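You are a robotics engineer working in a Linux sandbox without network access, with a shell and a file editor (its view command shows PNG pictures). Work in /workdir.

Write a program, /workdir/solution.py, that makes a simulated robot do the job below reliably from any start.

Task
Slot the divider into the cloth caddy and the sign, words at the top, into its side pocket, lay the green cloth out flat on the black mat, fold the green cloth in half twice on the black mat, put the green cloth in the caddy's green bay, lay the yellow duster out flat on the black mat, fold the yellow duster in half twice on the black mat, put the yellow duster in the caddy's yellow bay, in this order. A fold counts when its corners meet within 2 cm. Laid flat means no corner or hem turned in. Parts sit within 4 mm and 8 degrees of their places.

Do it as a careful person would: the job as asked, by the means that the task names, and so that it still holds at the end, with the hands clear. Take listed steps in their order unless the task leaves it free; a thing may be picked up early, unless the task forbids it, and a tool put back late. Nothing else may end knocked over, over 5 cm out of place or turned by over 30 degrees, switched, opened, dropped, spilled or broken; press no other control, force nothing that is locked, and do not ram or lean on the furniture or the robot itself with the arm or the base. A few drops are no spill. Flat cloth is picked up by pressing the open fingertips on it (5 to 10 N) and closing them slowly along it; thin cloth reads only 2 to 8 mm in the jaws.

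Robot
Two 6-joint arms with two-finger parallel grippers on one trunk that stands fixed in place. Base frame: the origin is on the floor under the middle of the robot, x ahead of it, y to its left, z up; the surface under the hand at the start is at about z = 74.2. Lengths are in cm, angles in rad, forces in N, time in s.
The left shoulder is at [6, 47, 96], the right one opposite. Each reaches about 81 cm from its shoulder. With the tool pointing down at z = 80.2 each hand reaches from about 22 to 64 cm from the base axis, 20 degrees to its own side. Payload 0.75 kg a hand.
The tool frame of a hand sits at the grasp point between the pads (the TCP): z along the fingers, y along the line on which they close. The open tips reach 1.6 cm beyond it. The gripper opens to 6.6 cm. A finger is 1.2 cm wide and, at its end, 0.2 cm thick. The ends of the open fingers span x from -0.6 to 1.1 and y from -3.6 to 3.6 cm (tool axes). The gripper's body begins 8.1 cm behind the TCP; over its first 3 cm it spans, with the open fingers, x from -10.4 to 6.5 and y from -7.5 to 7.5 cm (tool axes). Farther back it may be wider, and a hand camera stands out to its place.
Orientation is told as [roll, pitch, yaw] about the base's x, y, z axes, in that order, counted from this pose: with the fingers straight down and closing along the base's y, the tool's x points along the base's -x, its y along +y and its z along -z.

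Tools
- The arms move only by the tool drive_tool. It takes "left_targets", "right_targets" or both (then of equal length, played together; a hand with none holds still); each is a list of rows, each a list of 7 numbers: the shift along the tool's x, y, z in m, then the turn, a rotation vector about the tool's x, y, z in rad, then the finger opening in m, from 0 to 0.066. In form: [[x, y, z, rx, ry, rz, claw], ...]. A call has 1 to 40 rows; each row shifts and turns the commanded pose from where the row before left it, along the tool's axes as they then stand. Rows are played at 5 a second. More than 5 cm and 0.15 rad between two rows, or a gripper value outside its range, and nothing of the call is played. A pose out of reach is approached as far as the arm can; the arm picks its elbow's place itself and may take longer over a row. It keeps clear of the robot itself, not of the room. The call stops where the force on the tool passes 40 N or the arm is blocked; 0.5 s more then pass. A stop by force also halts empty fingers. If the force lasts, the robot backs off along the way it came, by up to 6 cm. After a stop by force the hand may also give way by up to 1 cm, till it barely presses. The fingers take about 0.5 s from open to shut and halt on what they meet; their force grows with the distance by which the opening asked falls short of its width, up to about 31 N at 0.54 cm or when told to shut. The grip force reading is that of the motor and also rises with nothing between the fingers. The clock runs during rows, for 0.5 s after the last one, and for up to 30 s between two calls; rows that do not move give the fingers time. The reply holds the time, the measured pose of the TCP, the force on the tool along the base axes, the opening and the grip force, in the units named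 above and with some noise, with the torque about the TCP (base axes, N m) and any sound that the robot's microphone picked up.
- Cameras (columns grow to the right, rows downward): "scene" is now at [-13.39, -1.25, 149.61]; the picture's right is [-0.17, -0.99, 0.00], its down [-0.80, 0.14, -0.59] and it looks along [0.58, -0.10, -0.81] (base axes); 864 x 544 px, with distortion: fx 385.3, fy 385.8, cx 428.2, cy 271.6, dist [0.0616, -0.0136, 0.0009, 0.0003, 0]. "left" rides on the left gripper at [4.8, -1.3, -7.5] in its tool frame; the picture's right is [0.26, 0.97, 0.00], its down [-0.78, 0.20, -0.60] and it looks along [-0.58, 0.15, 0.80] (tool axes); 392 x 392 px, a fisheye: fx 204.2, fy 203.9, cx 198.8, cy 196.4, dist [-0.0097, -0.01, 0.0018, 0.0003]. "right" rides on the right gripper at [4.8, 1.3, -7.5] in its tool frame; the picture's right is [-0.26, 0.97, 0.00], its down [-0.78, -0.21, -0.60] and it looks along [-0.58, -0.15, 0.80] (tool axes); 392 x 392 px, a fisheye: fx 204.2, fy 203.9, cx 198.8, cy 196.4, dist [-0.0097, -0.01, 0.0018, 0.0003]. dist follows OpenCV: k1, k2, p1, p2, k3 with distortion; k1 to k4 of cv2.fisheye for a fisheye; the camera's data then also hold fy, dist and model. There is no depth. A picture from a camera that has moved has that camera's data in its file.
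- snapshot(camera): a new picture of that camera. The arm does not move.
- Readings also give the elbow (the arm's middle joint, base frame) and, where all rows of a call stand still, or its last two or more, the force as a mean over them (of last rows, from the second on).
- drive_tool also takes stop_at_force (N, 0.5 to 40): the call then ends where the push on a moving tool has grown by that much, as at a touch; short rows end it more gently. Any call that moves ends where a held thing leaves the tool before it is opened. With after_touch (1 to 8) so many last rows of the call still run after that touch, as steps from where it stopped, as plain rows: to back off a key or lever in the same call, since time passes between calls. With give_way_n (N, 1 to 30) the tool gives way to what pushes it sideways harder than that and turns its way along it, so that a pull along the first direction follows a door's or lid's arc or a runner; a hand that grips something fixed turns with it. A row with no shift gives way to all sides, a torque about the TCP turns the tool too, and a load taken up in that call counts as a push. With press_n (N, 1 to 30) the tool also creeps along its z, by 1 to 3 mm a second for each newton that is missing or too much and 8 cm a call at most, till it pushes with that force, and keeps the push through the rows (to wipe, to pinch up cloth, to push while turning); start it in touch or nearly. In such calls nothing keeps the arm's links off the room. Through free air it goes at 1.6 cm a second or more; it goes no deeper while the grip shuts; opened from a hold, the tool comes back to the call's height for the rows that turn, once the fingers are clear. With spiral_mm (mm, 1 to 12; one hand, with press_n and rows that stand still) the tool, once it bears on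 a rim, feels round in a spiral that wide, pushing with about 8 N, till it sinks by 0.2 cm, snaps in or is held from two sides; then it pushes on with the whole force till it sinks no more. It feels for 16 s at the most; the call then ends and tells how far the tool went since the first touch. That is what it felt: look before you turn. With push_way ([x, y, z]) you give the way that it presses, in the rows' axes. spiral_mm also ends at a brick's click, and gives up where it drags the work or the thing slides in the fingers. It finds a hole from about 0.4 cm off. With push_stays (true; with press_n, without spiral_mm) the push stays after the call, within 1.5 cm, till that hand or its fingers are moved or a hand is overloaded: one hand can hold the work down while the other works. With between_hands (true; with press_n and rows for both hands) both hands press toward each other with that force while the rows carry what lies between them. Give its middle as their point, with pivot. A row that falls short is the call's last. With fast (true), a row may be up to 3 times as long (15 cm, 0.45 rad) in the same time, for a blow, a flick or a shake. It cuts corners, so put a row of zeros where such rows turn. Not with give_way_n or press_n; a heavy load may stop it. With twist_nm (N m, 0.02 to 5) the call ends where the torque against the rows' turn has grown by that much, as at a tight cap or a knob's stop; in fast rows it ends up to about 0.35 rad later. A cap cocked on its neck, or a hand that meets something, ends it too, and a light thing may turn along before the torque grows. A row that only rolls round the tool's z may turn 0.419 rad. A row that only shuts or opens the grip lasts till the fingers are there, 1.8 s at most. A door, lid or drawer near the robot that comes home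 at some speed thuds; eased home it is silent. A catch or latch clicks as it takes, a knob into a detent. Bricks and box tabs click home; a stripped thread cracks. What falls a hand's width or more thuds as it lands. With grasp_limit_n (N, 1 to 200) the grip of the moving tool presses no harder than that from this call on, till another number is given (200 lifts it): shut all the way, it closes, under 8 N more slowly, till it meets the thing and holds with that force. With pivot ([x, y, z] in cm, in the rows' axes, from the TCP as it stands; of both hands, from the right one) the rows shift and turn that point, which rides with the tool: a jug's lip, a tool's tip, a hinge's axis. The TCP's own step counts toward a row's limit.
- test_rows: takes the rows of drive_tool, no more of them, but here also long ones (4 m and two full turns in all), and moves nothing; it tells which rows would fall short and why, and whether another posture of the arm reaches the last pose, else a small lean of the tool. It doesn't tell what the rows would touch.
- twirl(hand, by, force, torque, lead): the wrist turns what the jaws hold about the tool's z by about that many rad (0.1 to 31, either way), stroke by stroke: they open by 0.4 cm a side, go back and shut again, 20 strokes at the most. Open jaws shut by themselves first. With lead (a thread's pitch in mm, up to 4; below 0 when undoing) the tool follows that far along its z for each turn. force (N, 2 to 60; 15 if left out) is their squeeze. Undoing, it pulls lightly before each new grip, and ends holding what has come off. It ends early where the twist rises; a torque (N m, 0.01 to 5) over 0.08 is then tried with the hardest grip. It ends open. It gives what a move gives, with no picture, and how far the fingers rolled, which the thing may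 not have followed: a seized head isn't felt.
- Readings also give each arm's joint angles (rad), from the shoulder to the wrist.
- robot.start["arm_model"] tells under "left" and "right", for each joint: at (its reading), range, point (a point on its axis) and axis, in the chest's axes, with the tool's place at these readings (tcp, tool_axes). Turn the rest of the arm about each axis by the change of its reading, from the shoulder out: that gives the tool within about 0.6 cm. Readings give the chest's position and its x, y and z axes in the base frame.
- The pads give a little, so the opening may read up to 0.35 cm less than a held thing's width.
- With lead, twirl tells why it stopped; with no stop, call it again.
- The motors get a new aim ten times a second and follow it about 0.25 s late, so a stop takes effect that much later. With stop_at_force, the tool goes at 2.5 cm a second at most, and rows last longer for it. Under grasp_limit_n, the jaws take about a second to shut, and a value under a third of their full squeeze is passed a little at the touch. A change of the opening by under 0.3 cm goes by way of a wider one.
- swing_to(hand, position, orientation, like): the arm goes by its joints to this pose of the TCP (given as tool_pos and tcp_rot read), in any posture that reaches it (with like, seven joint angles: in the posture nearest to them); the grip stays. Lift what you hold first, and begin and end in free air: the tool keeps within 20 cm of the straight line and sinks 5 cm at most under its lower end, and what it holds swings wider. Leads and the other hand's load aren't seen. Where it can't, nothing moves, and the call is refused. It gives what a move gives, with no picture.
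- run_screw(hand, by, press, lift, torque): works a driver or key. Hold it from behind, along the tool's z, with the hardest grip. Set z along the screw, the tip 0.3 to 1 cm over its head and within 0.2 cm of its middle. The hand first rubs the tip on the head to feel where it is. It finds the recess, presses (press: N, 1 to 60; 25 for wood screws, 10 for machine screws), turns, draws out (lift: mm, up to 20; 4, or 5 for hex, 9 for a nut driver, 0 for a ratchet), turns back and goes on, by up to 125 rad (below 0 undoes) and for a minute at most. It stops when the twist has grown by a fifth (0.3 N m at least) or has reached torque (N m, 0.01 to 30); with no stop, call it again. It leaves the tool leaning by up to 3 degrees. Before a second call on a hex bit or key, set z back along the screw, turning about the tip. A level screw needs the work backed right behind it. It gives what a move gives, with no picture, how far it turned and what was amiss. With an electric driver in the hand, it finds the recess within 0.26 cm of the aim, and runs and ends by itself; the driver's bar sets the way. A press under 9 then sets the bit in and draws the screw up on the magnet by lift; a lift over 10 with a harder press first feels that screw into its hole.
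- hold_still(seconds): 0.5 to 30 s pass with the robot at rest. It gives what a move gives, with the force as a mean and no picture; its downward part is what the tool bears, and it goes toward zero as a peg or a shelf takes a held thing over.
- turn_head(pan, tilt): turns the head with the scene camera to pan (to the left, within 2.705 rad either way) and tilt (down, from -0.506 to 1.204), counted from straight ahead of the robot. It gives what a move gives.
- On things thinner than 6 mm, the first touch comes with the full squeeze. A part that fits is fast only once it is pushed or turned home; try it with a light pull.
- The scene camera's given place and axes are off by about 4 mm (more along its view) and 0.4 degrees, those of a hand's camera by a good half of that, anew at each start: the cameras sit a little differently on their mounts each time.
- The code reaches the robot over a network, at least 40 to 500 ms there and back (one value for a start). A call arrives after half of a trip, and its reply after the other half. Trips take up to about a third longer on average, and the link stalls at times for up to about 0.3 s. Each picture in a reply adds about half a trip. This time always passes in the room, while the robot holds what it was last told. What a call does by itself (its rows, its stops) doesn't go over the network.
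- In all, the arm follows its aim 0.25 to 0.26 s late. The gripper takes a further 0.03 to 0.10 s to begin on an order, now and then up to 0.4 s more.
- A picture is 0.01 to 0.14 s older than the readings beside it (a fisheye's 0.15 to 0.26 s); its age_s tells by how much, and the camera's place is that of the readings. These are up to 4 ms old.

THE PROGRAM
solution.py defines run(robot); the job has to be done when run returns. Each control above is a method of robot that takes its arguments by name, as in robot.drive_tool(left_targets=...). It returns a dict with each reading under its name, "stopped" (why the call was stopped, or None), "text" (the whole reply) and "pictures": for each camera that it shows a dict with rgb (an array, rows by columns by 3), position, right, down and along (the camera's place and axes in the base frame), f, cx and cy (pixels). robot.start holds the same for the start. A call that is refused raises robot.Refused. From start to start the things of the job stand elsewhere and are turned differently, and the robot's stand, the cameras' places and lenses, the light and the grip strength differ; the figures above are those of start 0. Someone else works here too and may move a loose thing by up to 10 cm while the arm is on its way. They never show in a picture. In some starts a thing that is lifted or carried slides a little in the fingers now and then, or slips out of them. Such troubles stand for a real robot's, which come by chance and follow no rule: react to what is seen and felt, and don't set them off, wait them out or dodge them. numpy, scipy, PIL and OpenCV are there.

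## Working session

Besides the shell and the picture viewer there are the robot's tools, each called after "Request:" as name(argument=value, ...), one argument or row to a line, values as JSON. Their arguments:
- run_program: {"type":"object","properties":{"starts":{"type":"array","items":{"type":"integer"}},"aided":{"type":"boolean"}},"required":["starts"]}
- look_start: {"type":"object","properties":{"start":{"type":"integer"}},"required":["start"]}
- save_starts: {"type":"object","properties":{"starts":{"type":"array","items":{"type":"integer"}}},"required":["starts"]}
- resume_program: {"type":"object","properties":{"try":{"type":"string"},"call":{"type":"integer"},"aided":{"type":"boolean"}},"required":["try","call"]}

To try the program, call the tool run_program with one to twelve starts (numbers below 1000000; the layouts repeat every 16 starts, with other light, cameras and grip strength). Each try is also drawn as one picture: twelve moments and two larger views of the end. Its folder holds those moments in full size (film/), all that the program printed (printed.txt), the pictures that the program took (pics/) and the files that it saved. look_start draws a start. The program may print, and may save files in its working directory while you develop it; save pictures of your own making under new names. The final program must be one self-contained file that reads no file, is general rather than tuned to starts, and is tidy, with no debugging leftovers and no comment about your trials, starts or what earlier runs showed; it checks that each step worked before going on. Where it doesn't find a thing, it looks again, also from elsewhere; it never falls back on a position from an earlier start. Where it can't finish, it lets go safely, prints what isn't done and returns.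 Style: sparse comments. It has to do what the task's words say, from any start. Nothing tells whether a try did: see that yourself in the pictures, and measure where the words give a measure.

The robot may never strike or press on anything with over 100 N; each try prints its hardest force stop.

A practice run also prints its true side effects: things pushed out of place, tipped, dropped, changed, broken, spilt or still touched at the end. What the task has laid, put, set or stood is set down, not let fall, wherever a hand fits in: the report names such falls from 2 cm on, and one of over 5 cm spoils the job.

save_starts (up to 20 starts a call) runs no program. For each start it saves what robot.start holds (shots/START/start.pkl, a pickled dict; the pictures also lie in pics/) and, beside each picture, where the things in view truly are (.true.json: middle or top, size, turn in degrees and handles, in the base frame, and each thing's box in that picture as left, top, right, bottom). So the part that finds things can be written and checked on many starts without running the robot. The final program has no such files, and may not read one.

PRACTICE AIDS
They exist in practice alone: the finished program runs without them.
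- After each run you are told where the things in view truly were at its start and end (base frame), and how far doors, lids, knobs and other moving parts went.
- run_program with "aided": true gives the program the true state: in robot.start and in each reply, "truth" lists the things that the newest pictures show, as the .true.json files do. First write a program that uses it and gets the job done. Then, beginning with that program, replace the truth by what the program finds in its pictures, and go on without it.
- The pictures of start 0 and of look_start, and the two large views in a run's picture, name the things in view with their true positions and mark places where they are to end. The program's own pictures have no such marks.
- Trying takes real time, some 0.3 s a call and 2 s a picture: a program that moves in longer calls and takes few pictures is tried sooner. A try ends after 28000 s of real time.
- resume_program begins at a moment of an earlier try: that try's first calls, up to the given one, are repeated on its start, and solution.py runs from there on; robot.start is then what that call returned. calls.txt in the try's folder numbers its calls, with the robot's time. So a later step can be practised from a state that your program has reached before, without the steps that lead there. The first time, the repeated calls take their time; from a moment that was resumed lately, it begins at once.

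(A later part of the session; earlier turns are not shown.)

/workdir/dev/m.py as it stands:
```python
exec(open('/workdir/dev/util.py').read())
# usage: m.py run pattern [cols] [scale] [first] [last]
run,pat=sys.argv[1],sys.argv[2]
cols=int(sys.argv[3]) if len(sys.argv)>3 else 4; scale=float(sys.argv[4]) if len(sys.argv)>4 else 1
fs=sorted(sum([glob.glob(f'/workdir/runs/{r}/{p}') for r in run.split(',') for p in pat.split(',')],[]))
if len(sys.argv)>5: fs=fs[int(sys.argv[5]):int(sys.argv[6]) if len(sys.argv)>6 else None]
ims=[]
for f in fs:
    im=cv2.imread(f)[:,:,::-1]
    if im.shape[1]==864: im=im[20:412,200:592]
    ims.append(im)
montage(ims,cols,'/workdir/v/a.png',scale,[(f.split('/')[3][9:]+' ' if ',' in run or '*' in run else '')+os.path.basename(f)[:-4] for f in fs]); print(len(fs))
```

```bash
cd /workdir && cat src/i_fold.py && cat dev/p_v.py
```

```text
class Folder:
    """Folds by pinching along the middle: the halves hang together and are drawn down onto the mat."""

    def __init__(self, spreader):
        self.spreader, self.hands, self.world, self.rig = spreader, spreader.hands, spreader.world, spreader.rig
        self.colour, self.side, self.thickness = spreader.colour, spreader.side, spreader.thickness
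        self.spine = heading(0.0)

    def box(self, outline):
        """The outline's four corners, anticlockwise, beginning with the two that end the last fold's spine."""
        points = cv2.boxPoints(cv2.minAreaRect(outline.points.astype(np.float32)))
        points = sorted(points, key=lambda p: wrap(angle_of(p - outline.centre) - angle_of(self.spine) - np.pi / 2))
        corners = [outline.corner_near(p, 2.0) for p in points]
        return np.array([p if c is None else c.xy for p, c in zip(points, corners)])

    def release(self, arms, opening=2.4):
        """Opens the hands without moving the finger under the spine, and draws them back along the fingers."""
        paths = {}
        for arm in arms:
            here = arm.goal
            opened = here.shifted(here.axes[:, 1] * np.sign(here.axes[2, 1]) * opening / 2, opening)
            paths[arm] = [opened, opened.shifted(-3 * here.axes[:, 2]), opened.shifted(-4 * here.axes[:, 2] + 3 * UP, opening + 1.5)]
        self.hands.held.clear()
        self.hands.insist(paths, 8, grip_speed=4)

    def middle_pinches(self, corners, inset=2.2):
        near_right, far_right, far_left, near_left = corners
        # the half that ends on top comes out a little longer
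        share = 0.5 - 1.5 * self.thickness / self.side
        left, right = near_left + share * (far_left - near_left), near_right + share * (far_right - near_right)
        along = unit(left - right)
        return self.hands.together(*(self.hands.ridge_pinches(arm, at(end - arm.side * inset * along, SURFACE), -arm.side * along, 16)
                                     for arm, end in zip(self.rig.arms, (left, right))))

    def fold_once(self, outline, pinches):
        hands, spreader, length = self.hands, self.spreader, self.side / 2 - 1.5
        span = norm(pinches[0].pose.tip - pinches[1].pose.tip) - 0.3
        hands.take(pinches, outline, self.colour, exact=True)
        DBG_note(self, 'nip1')
        facings = hands.hang(np.array([spreader.near + 6, spreader.middle, SURFACE + length + 3]), span)
        way = hands.over_edge(length, spreader.near + length + 0.8, 1.3)
        mat = self.world.mat.pos[1]
        middle = np.clip(4.5 * np.sign(mat), mat - 3, mat + 3)
        pairs = [hands.pair(np.array([x, middle, z]), span, facings, cant=0.45 * cant) for x, z, cant in way]
        hands.both(pairs[:1], 12, rest=3)
        hands.both(pairs[1:], 10, rest=1)
        DBG_note(self, 'laid1')
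        self.release(self.rig.arms)
        self.spine = heading(0.0)

    def lift(self, arm, height):
        here = arm.goal
        return [arm.reaching(at(here.tip, SURFACE + z), here.facing, 0.1, grip=0.0) for z in (6, height)]

    def cross_pinches(self, outline):
        """Two ridges across the halved cloth, so close together that the near hand leans over the far one's camera."""
        hands, corners = self.hands, self.box(outline)
        hem, along = corners[2:].mean(0), unit(left_of(corners[3] - corners[2]))
        along *= np.sign(along[0])
        depth, found = np.median(outline.between_rims(hem, along), 0), []
        for arm in self.rig.arms:
            line = hem - arm.side * (X.bias or 2.6 * self.thickness) * left_of(along)
            near, far = (at(line + x * along, SURFACE + self.thickness) for x in (depth[0] + X.inset, depth[1] - 2.3))
            near = hands.ridge_pinches(arm, near, along, 16, X.opening, (0.45, 0.55, 0.63), [0])
            far = hands.ridge_pinches(self.rig.other(arm), far, along, 16, X.opening, (0.07, 0.0, -0.08, -0.16, -0.24), [0])
            found += [pair for pair in [hands.together(near, far, 2.7)] if pair]
        if not found:
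            raise Mishap("the cloth is out of reach")
        return min(found, key=lambda pair: pair[0].cost)

    def fold_again(self, outline):
        hands, length = self.hands, self.side / 2 - 1.5
        near, far = pinches = self.cross_pinches(outline)
        hands.hover({near.arm: near.pose.shifted(at(-2.9 * near.along, HOVER)), far.arm: far.pose.raised(HOVER)})
        hands.take(pinches, outline, self.colour, X.force, True)
        if min(p.arm.width for p in pinches) < 0.13 + 1.55 * self.thickness:
            P('M   THIN', [p.arm.width for p in pinches])
        DBG_note(self, 'nip2'); P('M   lifted', [p.arm.width for p in pinches])
        start = level((near.pose.tip + far.pose.tip) / 2, near.pose.tip[2], angle_of(near.along))
        holds, yaw = {p.arm: start.inverse() @ p.pose for p in pinches}, -near.arm.side * np.pi / 2

        def carried(frames):
            return {arm: [(frame @ hold).opened(0.0) for frame in frames] for arm, hold in holds.items()}

        way = hands.over_edge(length, self.spreader.near + length + 1.0, 1.3 + 2 * self.thickness)
        for cant, y in product((0.45, 0.35, 0.25, 0.15, 0.0), (-4, -2, 0, 2, 4)):
            frames = [Pose([x, y, z], turn([0, share * (cant if x > 35 else 0.45), 0]) @ turn(UP * yaw)) for x, z, share in way]
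            if all(arm.reaches(*path[-2:], slack=0.3) and hands.room(arm, path[-1]) > 1 for arm, path in carried(frames).items()):
                break
        P('   bar', cant, y)
        lifted = start.raised(length + 3 - self.thickness)
        turning = [level(start.pos + share ** 2 * (frames[0].pos - start.pos), lifted.pos[2], start.yaw + share * (yaw - start.yaw))
                   for share in (0.2, 0.4, 0.6, 0.8)]
        hands.carry(carried([lifted, *turning, frames[0]]), 12, rest=3)
        DBG_note(self, 'hang2'); P('M   hung', [p.arm.width for p in pinches])
        hands.carry(carried(frames[1:]), 10, rest=1)
        DBG_note(self, 'laid2')
        self.release(self.rig.arms)
        self.spine = heading(0.0)

    def take_spine(self, outline, arm):
        """One fingertip comes down on the spine while the other slides in under it."""
        hands, corners = self.hands, self.box(outline)
        middle, along = corners[:2].mean(0), unit(corners[1] - corners[0])
        inward, bite, opening = left_of(along), X.bite, X.bite + 1.6
        for cant in (0.38, 0.28, 0.18):
            tip = at(middle + inward * (bite - opening / 2 * np.cos(cant)), SURFACE + opening / 2 * np.sin(cant) + 0.1)
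            options = [option for yaw in (angle_of(along), angle_of(-along))
                       for option in islice(hands.fitting(arm, tip, yaw, opening, cant_towards(inward, yaw, cant)), 1)]
            if options:
                break
        else:
            raise Mishap("the cloth is out of reach")
        pinch = Pinch(arm, min(options, key=lambda o: o[0])[1], middle, 12)
        hands.reach_for([pinch], outline, self.colour, False)
        DBG_shot(self, arm, 're1')
        start = pinch.pose.raised(-0.4)
        closed = start.shifted(at(inward * np.cos(cant), -np.sin(cant)) * opening / 2, 0.0)
        stopped = self.rig.move({arm: closed}, 4, grip_speed=2.5, rest=2)
        DBG_shot(self, arm, 're2')
        hands.grasped([pinch], stopped)
        return np.sign(inward @ left_of(heading(pinch.pose.facing)))

    def stow(self, outline):
        """Draws the cloth by its spine over the caddy's rim into the bay."""
        hands, arm, length = self.hands, self.rig.right, self.side / 2 - 1
        side = self.take_spine(outline, arm)
        bay = self.world.bay(self.colour)
        facing, height = bay.yaw + (side < 0) * np.pi, 1.3 + 2 * self.thickness
        path = [arm.reaching(bay @ [0, y, z], facing, 0.1, side * cant, 0.0) for y, z, cant in (
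            (13.5, length + 2.5, 0.2), (12, length + 1, 0.3), (5, 0.75 * length, 0.3), (-2.5, 5, 0.3), (-6.1, height + 0.5, 0.25), (-6.1, height, 0.25))]
        hands.carry({arm: self.lift(arm, length + 3) + path[:1]}, 12, rest=3)
        DBG_note(self, 'hang3')
        P('   room', [round(hands.room(arm, p), 1) for p in path])
        hands.carry({arm: path[1:]}, 8, rest=1)
        DBG_note(self, 'laid3')
        self.release([arm])

    def neat(self, outline, folds):
        """Whether the outline is that of the cloth so often folded, with its corners together."""
        short, long = sorted(cv2.minAreaRect(outline.points.astype(np.float32))[1])
        half = self.side / 2
        P('   neat', folds, round(short, 2), round(long, 2), round(outline.area / short / long, 3))
        if folds == 1:
            return half - 1 < short < half + X.f1 and abs(long - self.side) < 1.5 and outline.area > 0.88 * short * long
        return half - 1 < short and long < half + X.f2 and outline.area > 0.85 * short * long

    def from_above(self, xy, z):
        """The cloth around xy as the right hand sees it, or None."""
        hands, arm = self.hands, self.rig.right
        facing = arm.bearing(xy)
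        hands.hover({arm: arm.reaching(at(xy - 9 * heading(facing), SURFACE + 18), facing, -0.3, grip=OPEN)})
        view, plan = self.world.close_up(arm, learn=False), Plan(xy - 19, xy + 19, 0.25)
        found = blobs(morph(hands.seen(view, self.colour, plan, z) > 0.45, cv2.MORPH_CLOSE, 1), 700)
        outline = Outline(plan, ndi.binary_fill_holes(found[0]), z) if found else None
        DBG_above(self, view, plan, z, outline)
        return outline

    def stowed(self):
        bay = self.world.bay(self.colour)
        outline = self.from_above(bay.pos[:2], bay.pos[2] + 3 * self.thickness)
        measure(self, 'stow', outline)
        return outline is not None and self.neat(outline, 2) and np.abs(bay.inverse() @ at(outline.points, 0.0))[:, :2].max() < BAY_SIZE / 2 + 0.6

    def work(self):
        """Lays the cloth out, folds it twice and stows it; each step is checked, and a poor one is made again."""
        hands, spreader, folds, retries = self.hands, self.spreader, 0, 0
        for _ in range(X.looks):
            try:
                outline = hands.look(self.colour, 0.15 + folds * self.thickness)
                if folds:
                    measure(self, 'f%d' % folds, outline)
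                if folds == 2 and not self.neat(outline, 2):
                    folds, retries = 1, retries + 1
                if folds and (retries > 2 or not self.neat(outline, folds) or not self.world.on_mat(outline, 0.5)):
                    P('M   AGAIN')
                    folds = retries = 0
                if folds == 0:
                    corners = spreader.work_on(outline)
                    pinches = corners is not None and self.middle_pinches(corners)
                    if pinches:
                        folds, spreader.smoothed = 1, 0
                        self.fold_once(outline, pinches)
                    elif corners is not None:
                        spreader.open_further(outline)
                elif folds == 1:
                    folds = 2
                    self.fold_again(outline)
                else:
                    retries += 1
                    measure(self, 'f2h', self.from_above(outline.centre, SURFACE + 3 * self.thickness))
                    self.stow(outline)
                    if self.stowed():
                        return
                    folds = 0
            except Mishap as mishap:
                P('M   mishap', ROBOT[0].n, str(mishap)[:60])
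                hands.recover() if folds else spreader.carry_on()
        raise Trouble("it is not folded and in its bay")
X.b=(2.4,2.4); X.c=(0.4,0.24); X.ins=1.6; X.deep=0.5; X.lead=0.4; X.force=11; X.f1=8; X.lean=0.1; X.up=10
def zs(f,tag):
    f.world.overview(); f.world.last=None; c=my_corners(f.world,f.colour)
    P('M  ',tag,ROBOT[0].n,'w',[a.width for a in f.rig.arms],np.round(c[f.order]-f.c0,1).tolist(),'tips',[np.round(a.pose.tip-at(f.c0[k],SURFACE),1).tolist() for a,k in zip(f.rig.arms,(0,2))]); return c[f.order]
def shot(f,arm,tag):
    v=f.world.view(arm.name); c=v.project(arm.read.tip).astype(int); save('s_'+tag,cv2.resize(v.rgb[max(c[1]-110,0):c[1]+70,c[0]-90:c[0]+90][::-1,::-1],(320,320),interpolation=cv2.INTER_CUBIC))
def both(f,tag):
    zs(f,tag)
    for a in f.rig.arms: shot(f,a,tag)
def fold_v(self,outline):
    hands,rig=self.hands,self.rig; th=self.thickness
    c=my_corners(self.world,self.colour); k=np.argsort(-c[:,1]); self.order=sorted(k[:2],key=lambda i:c[i,2])+sorted(k[2:],key=lambda i:c[i,2]); self.c0=c[self.order]
    corners=self.box(outline); P('M   true',np.round(self.c0-at(corners[[2,2,3,3]],SURFACE),1).tolist())
    pinches=[]; ways={}
    for arm,corner,end,other,b,cant in zip(rig.arms,corners[[2,3]],corners[[1,0]],corners[[3,2]],X.b,X.c):
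        o=unit(corner-other); u=left_of(o)*np.sign(left_of(o)@(end-corner)); g=b+2.0; yaw=angle_of(-o)
        rim=outline.rim(corner-X.ins*o,u)
        tip=at(rim+u*(b-g/2*np.cos(cant)),SURFACE+g/2*np.sin(cant)+0.05)
        p=Pinch(arm,tips_at(tip,hand_axes(yaw,X.lean,cant_towards(u,yaw,cant)),g),corner,5.5,-o); p.bite=b; p.outer=-np.sign(u@p.pose.axes[:2,1]); p.u=u; p.c=cant; pinches.append(p)
    hands.reach_for(pinches,outline,self.colour,False); both(self,'down')
    paths={}
    for p in pinches:
        g=p.pose.grip; step=at(p.u*np.cos(p.c),-np.sin(p.c)); s=p.pose.raised(-X.deep)
        paths[p.arm]=[s.shifted(step*X.lead),s.shifted(step*(X.lead+(g-p.bite)/2),p.bite),s.shifted(step*(X.lead+(g-p.bite)/2)+at(p.u,0.0)*p.bite/2,0.0)]
    stopped=rig.move(paths,3,grip_speed=2.0,rest=2)
    hands.grasped(pinches,stopped); both(self,'nip')
    hands.carry({p.arm:p.pose.shifted(np.array([4,0,X.up]),0.0) for p in pinches},10,rest=2); both(self,'high')
    hands.carry({p.arm:[p.pose.shifted(np.array([1.5,0,3]),0.0),p.pose.shifted(np.array([0.5,0,0.8]),0.0)] for p in pinches},6,rest=2); zs(self,'back')
    hands.let_go(*rig.arms); both(self,'up')
@guarded
def run(robot):
    variant(); f=restore(); TOP[0]=f; h=f.hands; colour=f.colour
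    o=h.look(colour,0.15+f.thickness); measure(f,'f1',o)
    fold_v(f,o)
```

```bash
cd /workdir && cat dev/p_s.py && cat dev/dbg.py && cat dev/q.sh && ls dev
```

```text
X.b=3.2; X.g=4.5; X.c0=0.12; X.force=14; X.inset=1.5; X.c1=0.08; X.f1=8; X.anchor=0; X.over=1.0; X.xf=31.5; X.vis=0
def zs(f,tag):
    f.world.overview(); f.world.last=None; c=my_corners(f.world,f.colour)
    P('M  ',tag,ROBOT[0].n,'w',[a.width for a in f.rig.arms],np.round(c-[0,0,74.2],1).tolist(),'tips',[np.round(a.pose.tip-[0,0,74.2],1).tolist() for a in f.rig.arms]); return c
def shot(f,arm,tag):
    v=f.world.view(arm.name); c=v.project(arm.read.tip).astype(int); save(tag,cv2.resize(v.rgb[c[1]-90:c[1]+70,c[0]-80:c[0]+80][::-1,::-1],(320,320),interpolation=cv2.INTER_CUBIC))
def end_pinches(self,outline):
    hands,corners=self.hands,self.box(outline); found=[]
    for arm,(a,b) in zip(self.rig.arms,(corners[[3,0]],corners[[2,1]])):
        along=unit(left_of(corners[3]-corners[2])); along*=np.sign(along[0]); outward=-arm.side*left_of(along)
        line=a-outward*(X.b-X.g/2); depth=np.median(outline.between_rims(a-5*outward,along),0)
        opts=[]
        for hand,x,leans in ((arm,X.inset,(0.55,0.6)),(self.rig.other(arm),depth[1]-2.3,(-0.24,-0.3))):
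            tip=at(line+x*along,SURFACE+self.thickness*(1+(X.b>X.g)))
            opts.append([Pinch(hand,pose,tip[:2],16,along,cost) for cost,pose in hands.fitting(hand,tip,angle_of(along),X.g,arm.side*X.c0,leans)])
        pair=hands.together(*opts,2.7)
        P('M   options',[len(o) for o in opts],bool(pair),line)
        if pair: found.append((pair,a,outward))
    return found[0]
def fold_s(self,outline):
    hands,rig=self.hands,self.rig; t=self.thickness; length=self.side-X.b
    pinches,corner,outward=end_pinches(self,outline); near,far=pinches; arms=[p.arm for p in pinches]
    hands.hover({near.arm: near.pose.shifted(at(-2.9 * near.along, HOVER)), far.arm: far.pose.raised(HOVER)})
    c0=zs(self,'start'); held=np.argsort([norm(q[:2]-corner) for q in c0])
    hands.reach_for(pinches,outline,self.colour,True); shot(self,near.arm,'touch')
    inner=near.arm.pose.tip[:2]-outward*X.g/2; rel=c0[held[:2],:2].mean(0)-inner; P('M   true bite',rel@outward,'inset',-rel@near.along)
    way={a:at(outward,0.0)*X.anchor/2 for a in arms}
    hands.grasped(pinches,hands.rub(arms,np.r_[np.linspace(X.g,0,int(2*X.g)+2),0,0],X.force,way)); shot(self,near.arm,'nip'); zs(self,'nip')
    start = level((near.pose.tip + far.pose.tip) / 2, near.pose.tip[2], angle_of(near.along))
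    holds = {p.arm: start.inverse() @ tips_at(p.pose.tip,turn(at(near.along,0.0)*-near.arm.side*X.c0)@p.pose.axes) for p in pinches}
    yaw=-near.arm.side*np.pi/2
    def carried(frames): return {arm:[(frame@hold).opened(0.0) for frame in frames] for arm,hold in holds.items()}
    def frame(x,y,z,cant,dyaw=0.0): return Pose([x,y,SURFACE+z],turn(UP*dyaw)@turn([0,cant,0])@turn(UP*yaw))
    edge=self.world.edge; far_x=X.xf+0.75*length
    for y,cant in product((0,1,2,3,5),(0.3,0.2,0.1,0.0,-0.1)):
        y=-y*near.arm.side
        fr=[frame(edge-3.5,y,length+3,0.2),frame(edge-3.5,y,0.5*length,0.4),frame(edge+5,y,9,0.45),frame(far_x-8,y,10,0.3),frame(far_x,y,10,cant)]
        if all(a.reaches(*p[-2:],slack=0.3) for a,p in carried(fr).items()): break
    P('M   bar',cant,y,[[round(a.slack(q),1) for q in p] for a,p in carried(fr).items()])
    way=fr[0].pos-start.pos
    turning=[level(start.pos+s*way,start.pos[2]+z*way[2],start.yaw+k*(yaw-start.yaw)) for s,z,k in ((0.03,0.25,0.0),(0.12,0.5,0.15),(0.25,0.75,0.35),(0.45,0.95,0.55),(0.7,1,0.8))]
    hands.carry(carried([*turning,fr[0]]),14,rest=3); DBG_note(self,'hang2'); zs(self,'hang')
    hands.carry(carried(fr[1:]),12,rest=1)
    hands.carry(carried([frame(X.xf+15,y,11,0.0)]),10,rest=1); DBG_note(self,'half'); c=zs(self,'half')
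    target=c[held[2:],:2].mean(0)
    dyaw=0.0; span=norm(near.pose.tip-far.pose.tip)
    end=target+[rel@outward+0.1,near.arm.side*(rel@near.along-span/2)]
    z=4*t
    fr=[frame(end[0]+dx,end[1],zz,cant) for dx,zz,cant in ((7,9,-0.05),(3,5.5,-0.08),(0.5,z+2,-0.05),(0,z+1.0,X.c1))]
    hands.carry(carried(fr),10,rest=1); rig.settle(*arms,within=0.12,rounds=3,weights=(1,1,0.4)); shot(self,near.arm,'over'); zs(self,'over')
    hands.carry(carried([frame(end[0],end[1],z-0.4,X.c1)]),4); hands.held.clear()
    gs=np.r_[0,0,np.linspace(0,X.b+X.over,9),X.b+X.over]
    if X.f1: hands.rub(arms,np.minimum(gs,OPEN),X.f1,{a:np.array([-0.5,0,0.5*X.c1]) for a in arms})
    else: rig.move({a:a.goal.shifted(np.array([-0.5,0,0.5*X.c1])*gs[-1],gs[-1]) for a in arms},10,grip_speed=4)
    shot(self,near.arm,'open'); zs(self,'open')
    hands.insist({a:a.goal.raised(5.0) for a in arms},8); shot(self,near.arm,'up'); zs(self,'up')
    self.spine=heading(0.0)
@guarded
def run(robot):
    variant(); f=restore(); TOP[0]=f; h=f.hands; colour=f.colour
    o=h.look(colour,0.15+f.thickness); measure(f,'f1',o)
    fold_s(f,o)
    o=h.look(colour,0.15+2*f.thickness); measure(f,'f2',o); f.from_above(o.centre-[3,0],SURFACE+3*f.thickness)


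import pickle, time, os, json
np.set_printoptions(precision=2, suppress=True, linewidth=170, legacy='1.25')
def P(*a):
    with open('log.txt','a') as f: print(*a, file=f)
class _Counting:
    def __init__(self,robot): self._r=robot; self.n=0; self.truth={}; self.start=robot.start; self.Refused=robot.Refused; self.time=robot.start.get('time',0)
    def __getattr__(self,name):
        f=getattr(self._r,name)
        def g(**k):
            self.n+=1
            r=f(**k)
            self.time=r.get('time',self.time)
            for t in r.get('truth') or []: self.truth[t['name']]=t
            return r
        return g
ROBOT=[None]; VERBOSE=False
def guarded(fn):
    def run(robot):
        import traceback
        ROBOT[0]=_Counting(robot)
        try: fn(ROBOT[0])
        except Exception: P(traceback.format_exc()); print('CRASH')
    return run
class _Pk(pickle.Pickler):
    def persistent_id(self,o):
        if isinstance(o,type) and globals().get(o.__name__) is o: return 'C'+o.__name__
        if o is ROBOT[0]: return 'R'
class _Un(pickle.Unpickler):
    def persistent_load(self,p): return ROBOT[0] if p=='R' else globals()[p[1:]]
def checkpoint(w,tag=''):
    n=ROBOT[0].n
    w.rig.reply={k:v for k,v in w.rig.reply.items() if k!='pictures'}
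    with open(f'ck{n}.pkl','wb') as f: _Pk(f).dump((w,n,ROBOT[0].truth))
    if tag: P('CHECKPOINT',n,tag,'t',ROBOT[0].time)
def restore():
    run,n=open('/workdir/dev/resume.txt').read().split()
    w,n,ROBOT[0].truth=_Un(open(f'/workdir/runs/{run}/ck{n}.pkl','rb')).load()
    ROBOT[0].n=n
    return w
def T(name):
    t=ROBOT[0].truth.get({GREEN:'green cloth',YELLOW:'yellow duster'}.get(name,name))
    return t
def corners(name):
    t=T(name); return None if t is None else np.array(t['own_corners'])
_cu=World.close_up
def close_up(self,arm,*a,**k):
    v=_cu(self,arm,*a,**k); VERBOSE and P('   close_up',ROBOT[0].n,arm.name,v.fitted,v.surprise[:3],np.degrees(v.surprise[3:])); return v
World.close_up=close_up
_k=[0]
def save(name,im):
    _k[0]+=1; cv2.imwrite(f'd{ROBOT[0].n:03d}_{_k[0]:02d}_{name}.png',np.ascontiguousarray(im[:,:,::-1]))
def dots(im,px,c=(255,0,255),r=1):
    for q in np.reshape(px,(-1,2)):
        if abs(q).max()<5000: cv2.circle(im,(int(round(q[0])),int(round(q[1]))),r,c,-1)
    return im
_play=Rig.play
def play(self,paths,*a,**k):
    r=_play(self,paths,*a,**k)
    x=[l for l in self.reply['text'].split('\n') if not l.startswith(('left_','right_','chest','head','time','stops so')) and 'joints allow' not in l and "row's line" not in l]
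    if x: P('   !',ROBOT[0].n,self.reply['time'],x)
    return r
Rig.play=play
if 'Fitter' in globals():
    _ih=Fitter.in_hand
    def in_hand(self,arm,plate,held):
        h,v=_ih(self,arm,plate,held)
        if h is not None:
            P('   in_hand',h.pos,held.twist_to(h)*[1,1,1,57,57,57],arm.width)
            pose=v.tool@h; save('held',dots(v.rgb.copy(),v.project(pose@plate.edges(pose,v.pos).points)))
        else: P('   LOST',arm.width)
        return h,v
    Fitter.in_hand=in_hand
WALL=time.time()
_ov=World.overview
def overview(self):
    self.last=_ov(self); return self.last
World.overview=overview
def my_corners(w,c):
    t=T(c); m=T('black mat')
    if t is None or m is None: return None
    return np.array(t['own_corners'])+at(w.mat.pos[:2]-np.array(m['top'])[:2],0.0)
def DBG_look(h,colour,o,tag='look'):
    w=h.world; v=w.last; t=T(colour)
    P('LOOK',ROBOT[0].n,'t',ROBOT[0].time,'wall',round(time.time()-WALL),'held',[a.name for a in h.held],'area',o and round(o.area/28**2,2),t and (t['lies_open'],t['own_corners']))
    if o is None: return
    P('    ',[(tuple(np.round(q.xy,1).tolist()),round(np.degrees(q.angle)),round(q.quality,2)) for q in o.corners])
    sub=Plan(o.centre-23,o.centre+23,46/320); im=sample(v.rgb,v.project(at(sub.xy,SURFACE))).copy()
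    for q in o.corners: cv2.circle(im,tuple(int(x) for x in sub.cell(q.xy)[::-1]),int(3+6*q.quality),(255,0,0),1)
    c=my_corners(w,colour)
    if c is not None: dots(im,sub.cell(c)[:,::-1],r=2)
    save(tag,im[::-1,::-1]); keep(v,c,colour,tag)
    w.last=None; checkpoint(TOP[0])
TOP=[None]
def keep(v,c,colour,tag):
    with open(f'h{ROBOT[0].n:03d}_{tag}.pkl','wb') as f: pickle.dump(({k:x for k,x in v.__dict__.items() if k!='tool'},c,colour),f)
def DBG_aim(view,point,o,shift):
    im=view.rgb.copy(); dots(im,view.project(at(o.points[::2]+shift,o.z)),r=0)
    dots(im,view.project(at(point+shift,SURFACE)),(255,0,0),3)
    save('aim',im[:320,36:356])
def DBG_shot(f,arm,tag):
    v=f.world.view(arm.name); save(tag,v.rgb[:320,36:356][::-1,::-1]); keep(v,my_corners(f.world,f.colour),f.colour,tag+arm.name)
def record(f,tag,**k):
    c=my_corners(f.world,f.colour)
    d=dict(tag=tag,n=ROBOT[0].n,t=ROBOT[0].time,colour='gy'[f.colour==YELLOW],c=None if c is None else np.round(c,2).tolist(),tips=[np.round(a.pose.tip,2).tolist() for a in f.rig.arms],w=[a.width for a in f.rig.arms],**k)
    with open('rec.jsonl','a') as g: print(json.dumps(d),file=g)
def DBG_note(f,tag):
    w=f.world; v=w.overview(); c=my_corners(w,f.colour); w.last=None
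    im=v.rgb.copy()
    if c is not None: dots(im,v.project(c))
    save(tag,im[130:450,290:610]); record(f,tag)
def DBG_hand(sp,arm,tag):
    v=sp.world.close_up(arm,learn=False); keep(v,my_corners(sp.world,sp.colour),sp.colour,tag+arm.name)
    save(tag,v.rgb[:320,36:356][::-1,::-1])
START=int(re.findall(r'start(\d+)',os.getcwd()+'start0')[0])
class X: force=24; opening=6.4; inset=1.3; bite=3.2; twice=0; slack=0.4; bias=0.0; limit=0; rows=0; iron=11; short=1.0; smooth=1; accept=2.2; f1=2.2; f2=3.0; looks=14
Pose.push=0.0
def variant():
    q=open('/workdir/dev/queue.txt').read().split('\n'); open('/workdir/dev/queue.txt','w').write('\n'.join(q[1:]))
    open('/workdir/dev/resume.txt','w').write(' '.join(q[0].split()[:2]))
    for kv in q[0].split()[2:]: k,v=kv.split('='); setattr(X,k,eval(v))
    P('M VARIANT',q[0])
def measure(f,tag,o=None):
    c=my_corners(f.world,f.colour); t=T(f.colour)
    if c is None: return
    box=None if o is None else np.round(sorted(cv2.minAreaRect(o.points.astype(np.float32))[1]),1)
    if tag[:4]=='flat': r='open %.2f sides %s z %s'%(t['lies_open'],np.round([norm(c[k]-c[k-1]) for k in range(4)],1),np.round(c[:,2]-74.2,1))
    elif tag=='f1':
        pairs=min((((0,1),(2,3)),((0,3),(1,2))),key=lambda p:sum(norm(c[a]-c[b]) for a,b in p))
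        pairs=sorted([sorted([c[a],c[b]],key=lambda q:q[2]) for a,b in pairs],key=lambda p:-p[0][1])
        r='WORST %.1f '%max(norm(a-b) for a,b in pairs)+' '.join(str(np.round(b-a,1)) for a,b in pairs)
    else:
        d=c[np.argsort(c[:,2])]
        r='XY %.1f 3d %.1f '%(max(norm((a-b)[:2]) for a in c for b in c),max(norm(a-b) for a in c for b in c))+' '.join(str(np.round(q-d[0],1)) for q in d[1:])
    ref=f.world.mat.pos if tag!='stow' else f.world.bay(f.colour).pos
    P('M','gy'[f.colour==YELLOW],tag,ROBOT[0].n,'t%d'%ROBOT[0].time,r,'box',box,'at',np.round((c.mean(0)-ref)[:2],1))
    record(f,tag,box=None if box is None else box.tolist(),spine=f.spine.tolist())
def DBG_above(f,v,plan,z,o):
    c=my_corners(f.world,f.colour); keep(v,c,f.colour,'above')
    sub=Plan(plan.low+6,plan.low+32,26/320); im=sample(v.rgb,v.project(at(sub.xy,z))).copy()
    if o is not None: dots(im,sub.cell(o.points[::2])[:,::-1],(255,0,0),0)
    if c is not None: dots(im,sub.cell(v.on_plane(v.project(c),z))[:,::-1],r=2)
    save('above',im[::-1,::-1])
def cloth(h,colour):
    f=TOP[0]=Folder(Spreader(h,colour,28.0,0.3 if colour==GREEN else 0.15))
    f.work(); P('M DONE',ROBOT[0].time); h.rig.park(); DBG_note(f,'end'); measure(f,'stow')
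cd /workdir; date; for r in $(ls runs | tail -$1); do echo == $r; grep '^M \|Error\|^   !\|pinched\|Mishap' runs/$r/log.txt | sed 's/  */ /g'| cut -c1-200; grep -sh 'hang2\|hang3' runs/$r/rec.jsonl | cut -c1-230; done; python dev/m.py $(ls runs | tail -$1 | paste -sd,) "${2:-d*peek*.png}" ${3:-4} ${4:-1.2}
calib.pkl
dbg.py
e.py
ed.py
f2.py
f3.py
lint.py
looks.py
m.py
mock.py
old
p_c.py
p_calib.py
p_contact.py
p_e.py
p_h.py
p_look.py
p_o.py
p_plates.py
p_play.py
p_r.py
p_s.py
p_t.py
p_u.py
p_v.py
p_x.py
q.sh
queue.txt
r.sh
resume.txt
s.sh
t1.py
t10.py
t11.py
t12.py
t2.py
t3.py
t4.py
t5.py
t6.py
t7.py
t8.py
t9.py
t_bar.py
t_bar2.py
t_bar3.py
t_c.py
t_edge.py
t_f.py
t_f2.py
t_k.py
t_m.py
t_q.py
t_s.py
t_s2.py
t_u.py
util.py
x.py
x2.py
x3.py
x4.py
```

```bash
cd /workdir && cat src/h_spread.py src/f_outline.py
```

```text
class Spreader:
    """Opens a cloth out: what trails when it is drawn over the mat is always one of its corners or hems."""

    def __init__(self, hands, colour, side, thickness):
        self.hands, self.world, self.rig = hands, hands.world, hands.rig
        self.colour, self.side, self.thickness = colour, side, thickness
        mat = self.world.mat.pos
        self.near = mat[0] - MAT_SIZE[0] / 2 + 2.0
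        self.middle = mat[1] + np.clip(-mat[1], -1.5, 1.5)
        self.rng = np.random.default_rng(0)
        self.doubtful, self.stale, self.smoothed, self.crosswise, self.open_corner = [], 0, 0, False, None

    def square(self, outline):
        """The corners of the spread cloth, anticlockwise from the near right one, and by how much each falls short."""
        box = cv2.boxPoints(cv2.minAreaRect(outline.points.astype(np.float32)))
        box = np.array(sorted(box, key=lambda p: angle_of(p - outline.centre)), float)
        sides = np.linalg.norm(box - np.roll(box, 1, 0), axis=1)
        short = -outline.inside(box)
        P('   square', round(outline.area / self.side ** 2, 3), sides[:2], short, self.world.on_mat(outline))
        spread = outline.area > 0.92 * self.side ** 2 and np.abs(sides - self.side).max() < 1.8 and short.max() < 3
        return (box, short) if spread and self.world.on_mat(outline, 0.5) else (None, None)

    @staticmethod
    def bulge(outline, a, b):
        return np.abs((outline.between(a, b) - a.xy) @ left_of(unit(b.xy - a.xy))).max()

    def hems(self, outline):
        """Pairs of corners that seem to be the ends of one hem, the likeliest first."""
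        found = []
        for a, b in product(outline.corners, repeat=2):
            length = norm(a.xy - b.xy) / self.side
            if 0.72 < length < 1.07 and len(outline.between(a, b)) * outline.plan.step < 1.25 * length * self.side:
                nearness = left_of(unit(b.xy - a.xy))[0]
                score = a.quality + b.quality + 0.2 * abs(nearness) - 3 * max(0.97 - length, 0) - 0.15 * self.bulge(outline, a, b)
                score -= 0.5 * sum(norm(c.xy - xy) < 6 for c in (a, b) for xy in self.doubtful)
                if score > 0.3 and (nearness > -0.5 or not self.hands.held):
                    found.append((score + self.rng.uniform(0, 0.1), a, b))
        return sorted(found, key=lambda f: -f[0])

    def hem_pinches(self, outline):
        hands, rig = self.hands, self.rig
        held, hands.held, pair = hands.held, {}, None
        for score, a, b in self.hems(outline)[:3]:
            P('   hem', round(score, 2), a.xy, b.xy)
            left, right = (a, b) if a.xy[1] > b.xy[1] else (b, a)
            pair = pair or hands.together(hands.edge_pinches(rig.left, outline, left, left is a),
                                          hands.edge_pinches(rig.right, outline, right, right is a))
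        hands.held = held
        return pair

    def tip_pinch(self, arm, outline, depth, partner=None):
        """A pinch at the corner that lies farthest by the measure depth."""
        farthest = max((depth(c.xy) for c in outline.corners), default=0)
        found = []
        for corner in outline.corners:
            # seen from the head, raised folds look like corners on the far side
            hidden = max(-corner.inward @ unit(corner.xy), 0) * (outline.area < 0.4 * self.side ** 2 and partner is None)
            cost = 0.4 * (farthest - depth(corner.xy)) - corner.sharpness + hidden + self.rng.uniform(0, 0.2)
            # held exactly on its diagonal, a cloth hides one free corner under the other
            opposite = partner is not None and norm(corner.xy - partner) > self.side + 6.5
            for ahead in (True, False) if cost < 2 else ():
                options = {"offsets": (5.0, 6.0, 4.0)} if opposite else {}
                for pinch in self.hands.edge_pinches(arm, outline, corner, ahead, **options)[:1]:
                    towards = 0 if partner is None else pinch.along @ unit(partner - pinch.point)
                    found.append((cost + 0.6 * pinch.cost - 0.5 * towards, pinch))
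        return min(found, key=lambda f: f[0])[1] if found else None

    def take_one_layer(self, pinches, outline):
        """Where an edge pinch has caught several layers, a light one farther in takes only the top one."""
        hands, again = self.hands, []
        hands.take(pinches, outline, self.colour)
        for p in pinches:
            pose = p.pose.shifted(-2.2 * p.outer * unit(at(p.pose.axes[:, 1], 0.0)) + at(p.along, 0.0) * 1.5)
            if p.arm.width > 0.18 + 1.3 * self.thickness and p.arm.reaches(pose) and hands.room(p.arm, pose) > 0.8:
                again.append(Pinch(p.arm, pose, p.point, 0.0, p.along))
                again[-1].outer, again[-1].offset, again[-1].bite = p.outer, p.offset + 1.5, 5.7
        if again:
            hands.let_go(*(p.arm for p in again))
            hands.take(again, outline, self.colour, 8.0)

    def any_pinch(self, outline):
        """A pinch somewhere on the cloth, for when no corner can be had."""
        hands, plan = self.hands, outline.plan
        spots = plan.xy[outline.field > min(2.5, 0.6 * outline.field.max())]
        for spot in spots[self.rng.permutation(len(spots))[:25]]:
            for arm, yaw in product(self.rig.arms, (0.0, np.pi / 2)):
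                pinches = hands.ridge_pinches(arm, at(spot, SURFACE + 0.9), heading(self.world.caddy.yaw + yaw), 0.0, 5.5)
                if pinches and spot[0] > self.world.edge + 3:
                    return pinches[0]
        raise Mishap("the cloth is out of reach")

    def trail(self, arm):
        """One hand lets the cloth hang free and draws it out along the table."""
        hands, here, x = self.hands, arm.goal, self.near + 7.5
        top = self.side * 1.41
        if arm is self.rig.left:
            first, way = max(self.world.mat.pos[1] - 12, -12), ((0, top), (14, top - 14), (28, 12), (38, 4), (44, 2))
        else:
            first, way = self.world.mat.pos[1] + 10, ((-6, top), (0, top - 10), (-8, 14), (-16, 4), (-19, 2))
        tips = [np.array([x, first + y, SURFACE + z]) for y, z in way]
        tips = [at(here.tip + share * (tips[0] - here.tip), SURFACE + z) for share, z in ((0.1, 16), (0.5, top - 5))] + tips
        path = [arm.reaching(tips[0], here.facing)]
        path += [arm.reaching(tip, -arm.side * max(abs(arm.bearing(tip)), 0.9), 0.15) for tip in tips[1:]]
        hands.carry({arm: path[:3]}, 20, rest=4)
        hands.carry({arm: path[3:]}, 20)
        self.crosswise = False
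        if arm is self.rig.right:
            hands.let_go(arm)

    def spread(self):
        """Both hands let the cloth hang free, pull it taut and draw it onto the mat."""
        hands, arms = self.hands, self.rig.arms
        span = norm(arms[0].goal.tip - arms[1].goal.tip) - 0.3
        hang = np.array([self.near + 6, self.middle, SURFACE + self.side + 3])
        facings = hands.hang(hang, span)
        while span < 1.41 * self.side - 2:
            span += 2.0
            hands.both([hands.pair(hang, span, facings)], 8, rest=1)
            P('   span', round(span, 1), round(hands.span(), 1))
            if span - hands.span() > 0.8:
                break
        span = hands.span() - 0.6
        is_hem = abs(span + sum(p.offset for p in hands.held.values()) - self.side) < 3
        length = np.interp(span, [self.side - 2, 1.41 * self.side - 5], [self.side - 1.5, 0.75 * self.side])
        # a pinched hem stays turned in unless it leads the way
        leading = np.array([hands.held[arm].outer * arm.goal.axes[0, 1] for arm in arms])
        towards = is_hem and (leading < 0).all()
        if towards:
            end = self.near + 1.5
            way = [(end + x, SURFACE + z, cant) for x, z, cant in (
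                (length + 4, length + 2, -1), (length - 1, length - 2, -1), (0.6 * length, 0.58 * length, -1),
                (0.3 * length, 0.22 * length, -0.6), (3, 2.5, 0), (0, 1.2, 0))]
        else:
            end = self.near + length + 0.8
            way = [(x, z, cant * (x < end - 5)) for x, z, cant in hands.over_edge(length, end, 1.2)]
        middle = self.middle - is_hem * (hands.held[arms[0]].offset - hands.held[arms[1]].offset) / 2
        while middle < self.middle + 8 and hands.room(arms[1], hands.pair(at([end, middle], SURFACE), span, facings)[1].opened(4.5)) < 1.0:
            middle += 0.5
        pairs = [hands.pair(np.array([x, middle, z]), span, facings, cant=0.3 * cant) for x, z, cant in way]
        P('   spread', round(span, 1), 'hem', is_hem, 'leading', leading, 'middle', middle)
        hands.both(pairs[:1], 15, rest=3)
        hands.both(pairs[1:], [20] * (len(pairs) - 2) + [10])
        self.doubtful = [arm.goal.tip[:2] for arm, lead in zip(arms, leading) if (lead < 0) != towards]
        self.crosswise = not is_hem
        if is_hem:
            hands.let_go(*arms)

    def strokes(self, arm, corner, centre):
        """Ways of stroking out over a corner, the best first."""
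        for skew in (0.0, 0.3, -0.3, 0.55, -0.55):
            outward = heading(angle_of(corner - centre) + skew)
            start = corner + 1.9 * unit(centre - corner) - 3.0 * outward
            found = []
            for p in self.hands.ridge_pinches(arm, at(start, SURFACE), left_of(outward), 0.0, 0.6):
                end, p.along = p.pose.shifted(at(2.8 * outward, 0.0), 6.2), outward
                if self.hands.room(arm, end) > 0.5 and arm.reaches(end):
                    found.append(p)
            if found:
                break
        return found

    def smooth(self, outline, corners, short):
        for pair in ((3, 0), (2, 1)):
            options = [self.strokes(arm, corners[k], corners.mean(0)) for arm, k in zip(self.rig.arms, pair) if short[k] > X.short]
            pinches = len(options) > 1 and self.hands.together(*options) or [found[0] for found in options if found][:1]
            P('   smooth', [len(found) for found in options], len(pinches))
            if pinches:
                self.hands.stroke(pinches, outline, self.colour)

    def open_further(self, outline):
        hands, rig, held = self.hands, self.rig, list(self.hands.held)
        share, hint, self.open_corner, self.smoothed = outline.area / self.side ** 2, self.open_corner, None, 0
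        self.stale = 0 if share > 0.8 else self.stale
        pinches = self.hem_pinches(outline) if share > 0.48 and len(held) != 1 and self.stale < 2 else None
        if pinches:
            self.stale += 1
            hands.let_go(*held)
            self.take_one_layer(pinches, outline)
            return self.spread()
        if held:
            keeper = min(held[::-1], key=lambda arm: hands.held[arm].offset > 3.5 or not hands.held[arm].outer)
            hold = keeper.goal.tip[:2]
            hands.let_go(*(arm for arm in held if arm is not keeper))
            pinch = self.tip_pinch(rig.other(keeper), outline, (lambda xy: -xy[0]) if self.crosswise else lambda xy: norm(xy - hold), hold)
            if pinch is None or norm(pinch.point - hold) < 14 or len(hands.missed) > 1:
                return hands.let_go(keeper)
            self.take_one_layer([pinch], outline) if self.crosswise else hands.take([pinch], outline, self.colour)
            return self.spread()
        self.stale = 0
        pinch = len(hands.missed) < 3 and self.tip_pinch(rig.left, outline, lambda xy: 0.0 if hint is None else -norm(xy - hint))
        if pinch and (hint is not None or share > 0.4):
            self.take_one_layer([pinch], outline)
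        else:
            pinch = pinch or self.any_pinch(outline)
            hands.take([pinch], outline, self.colour)
        return self.trail(pinch.arm)

    def carry_on(self):
        """After a mishap: a corner that is still held is kept for the next step."""
        hands = self.hands
        try:
            hands.lift_free()
            if len(hands.held) == 1:
                arm, = hands.held
                if arm.goal.tip[2] > SURFACE + 5:
                    hands.stand_by()
                    self.trail(arm)
                return
        except Mishap:
            pass
        hands.recover()

    def work_on(self, outline):
        """Takes the next step towards a flat cloth; gives its corners once it is."""
        corners, short = (None, None) if self.hands.held else self.square(outline)
        if corners is not None:
            measure(TOP[0], 'flat%d' % self.smoothed, outline); P('M   short', short)
            if short.max() > X.short and self.smoothed < X.smooth:
                self.smoothed += 1
                return self.smooth(outline, corners, short)
            if short.max() < X.accept:
                return corners
        self.open_further(outline)
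        return None


class Corner:
    """A convex point of an outline, with the directions of the edges that leave it."""

    def __init__(self, outline, index):
        self.index = index
        lines, bend = [], 0.0
        for way in (1, -1):
            points = outline.stretch(index + 3 * way, index + 15 * way)
            middle = points.mean(0)
            _, spread, axes = np.linalg.svd(points - middle)
            lines.append((middle, axes[0] * np.sign(axes[0] @ (points[-1] - points[0]))))
            bend += spread[1] / np.sqrt(len(points))
        (a, self.ahead), (b, self.behind) = lines
        self.angle = float(np.arccos(np.clip(self.ahead @ self.behind, -1, 1)))
        self.xy = outline.points[index]
        meet = a + self.ahead * np.linalg.lstsq(np.c_[self.ahead, -self.behind], b - a, rcond=None)[0][0]
        blunt = norm(meet - self.xy)
        if blunt < 0.8:
            self.xy = meet
        self.inward = unit(self.ahead + self.behind)
        self.quality = float(np.exp(-((self.angle - np.pi / 2) / 0.4) ** 2 - (blunt / 0.9) ** 2 - (bend / 0.25) ** 2))
        self.sharpness = float(np.clip((2.2 - outline.wedge(index)) / 0.8, 0, 1))


class Outline:
    """A cloth seen from above; its points run anticlockwise, a grid step apart."""

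    def __init__(self, plan, mask, z):
        self.plan, self.mask, self.z = plan, mask, z
        self.area = mask.sum() * plan.step ** 2
        self.centre = plan.xy[mask].mean(0)
        self.field = plan.distance(~mask) - plan.distance(mask)
        rim = max(cv2.findContours(mask.astype(np.uint8), cv2.RETR_EXTERNAL, cv2.CHAIN_APPROX_NONE)[0], key=len)
        points = ndi.gaussian_filter1d(plan.low + rim[:, 0, ::-1] * plan.step, 1.0, axis=0, mode="wrap")
        if cv2.contourArea(points.astype(np.float32), True) < 0:
            points = points[::-1]
        points = np.vstack([points, points[:1]])
        way = np.r_[0, np.cumsum(np.linalg.norm(np.diff(points, axis=0), axis=1))]
        self.points = np.stack([np.interp(np.arange(0, way[-1], plan.step), way, p) for p in points.T], 1)
        into, onward = self.points - np.roll(self.points, 8, 0), np.roll(self.points, -8, 0) - self.points
        turning = wrap(np.arctan2(onward[:, 1], onward[:, 0]) - np.arctan2(into[:, 1], into[:, 0]))
        peaks = (turning == ndi.maximum_filter1d(turning, 15, mode="wrap")) & (turning > 0.45)
        self.corners = [Corner(self, int(k)) for k in np.flatnonzero(peaks)]

    def stretch(self, first, last):
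        way = 1 if last >= first else -1
        return self.points[np.arange(first, last + way, way) % len(self.points)]

    def wedge(self, index):
        a, tip, b = self.points[(index + np.array([-8, 0, 8])) % len(self.points)]
        return float(np.arccos(np.clip(unit(a - tip) @ unit(b - tip), -1, 1)))

    def corner_near(self, xy, within=3.0):
        near = [c for c in self.corners if norm(c.xy - xy) < within]
        return min(near, key=lambda c: norm(c.xy - xy) - 2 * c.sharpness, default=None)

    def between(self, a, b):
        return self.stretch(a.index, a.index + (b.index - a.index) % len(self.points))

    def inside(self, xy):
        """Distance from the rim, negative outside."""
        return self.plan.value(self.field, xy, -9.0)

    def between_rims(self, xy, way):
        """How far along way from xy the cloth begins and ends, on a few lines side by side."""
        steps = np.arange(-30, 30, 0.1)
        lines = (self.inside(xy + aside * left_of(way) + np.outer(steps, way)).ravel() > 0 for aside in np.arange(-3, 3.1, 1.0))
        return np.array([steps[line][[0, -1]] for line in lines if line.any()])

    def rim(self, xy, inward):
        """Where a line coming inward past xy first meets the cloth."""
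        line = xy + np.outer(np.arange(-3.5, 4, 0.1), inward)
        depth = self.inside(line)
        enters = np.flatnonzero((depth[:-1] <= 0) & (depth[1:] > 0))
        return line[enters[0]] + 0.05 * inward if len(enters) else None


def cloth_share(view, colour):
    """For each pixel, how much of it the cloth covers; NaN where the fingers hide the view."""
    rgb = view.rgb.astype(np.float32) * (TABLE_COLOUR / view.balance).astype(np.float32)
    rough = view.classes == colour
    core, rest = morph(rough, cv2.MORPH_ERODE, 1), ~morph(rough, cv2.MORPH_DILATE, 1) & (view.classes > 0)

    def nearby(where):
        weight = cv2.GaussianBlur(where.astype(np.float32), (0, 0), 1.5)[..., None]
        return cv2.GaussianBlur(rgb * where[..., None], (0, 0), 1.5) / np.maximum(weight, 1e-4), weight[..., 0] > 0.01

    (cloth, has_cloth), (ground, has_ground) = nearby(core), nearby(rest)
    share = ((rgb - ground) * (cloth - ground)).sum(-1) / np.maximum(((cloth - ground) ** 2).sum(-1), 1)
    share = np.where(has_cloth & has_ground & ~core & ~rest, np.clip(share, 0, 1), rough)
    return np.where(view.classes > 0, share, np.nan).astype(np.float32)
```

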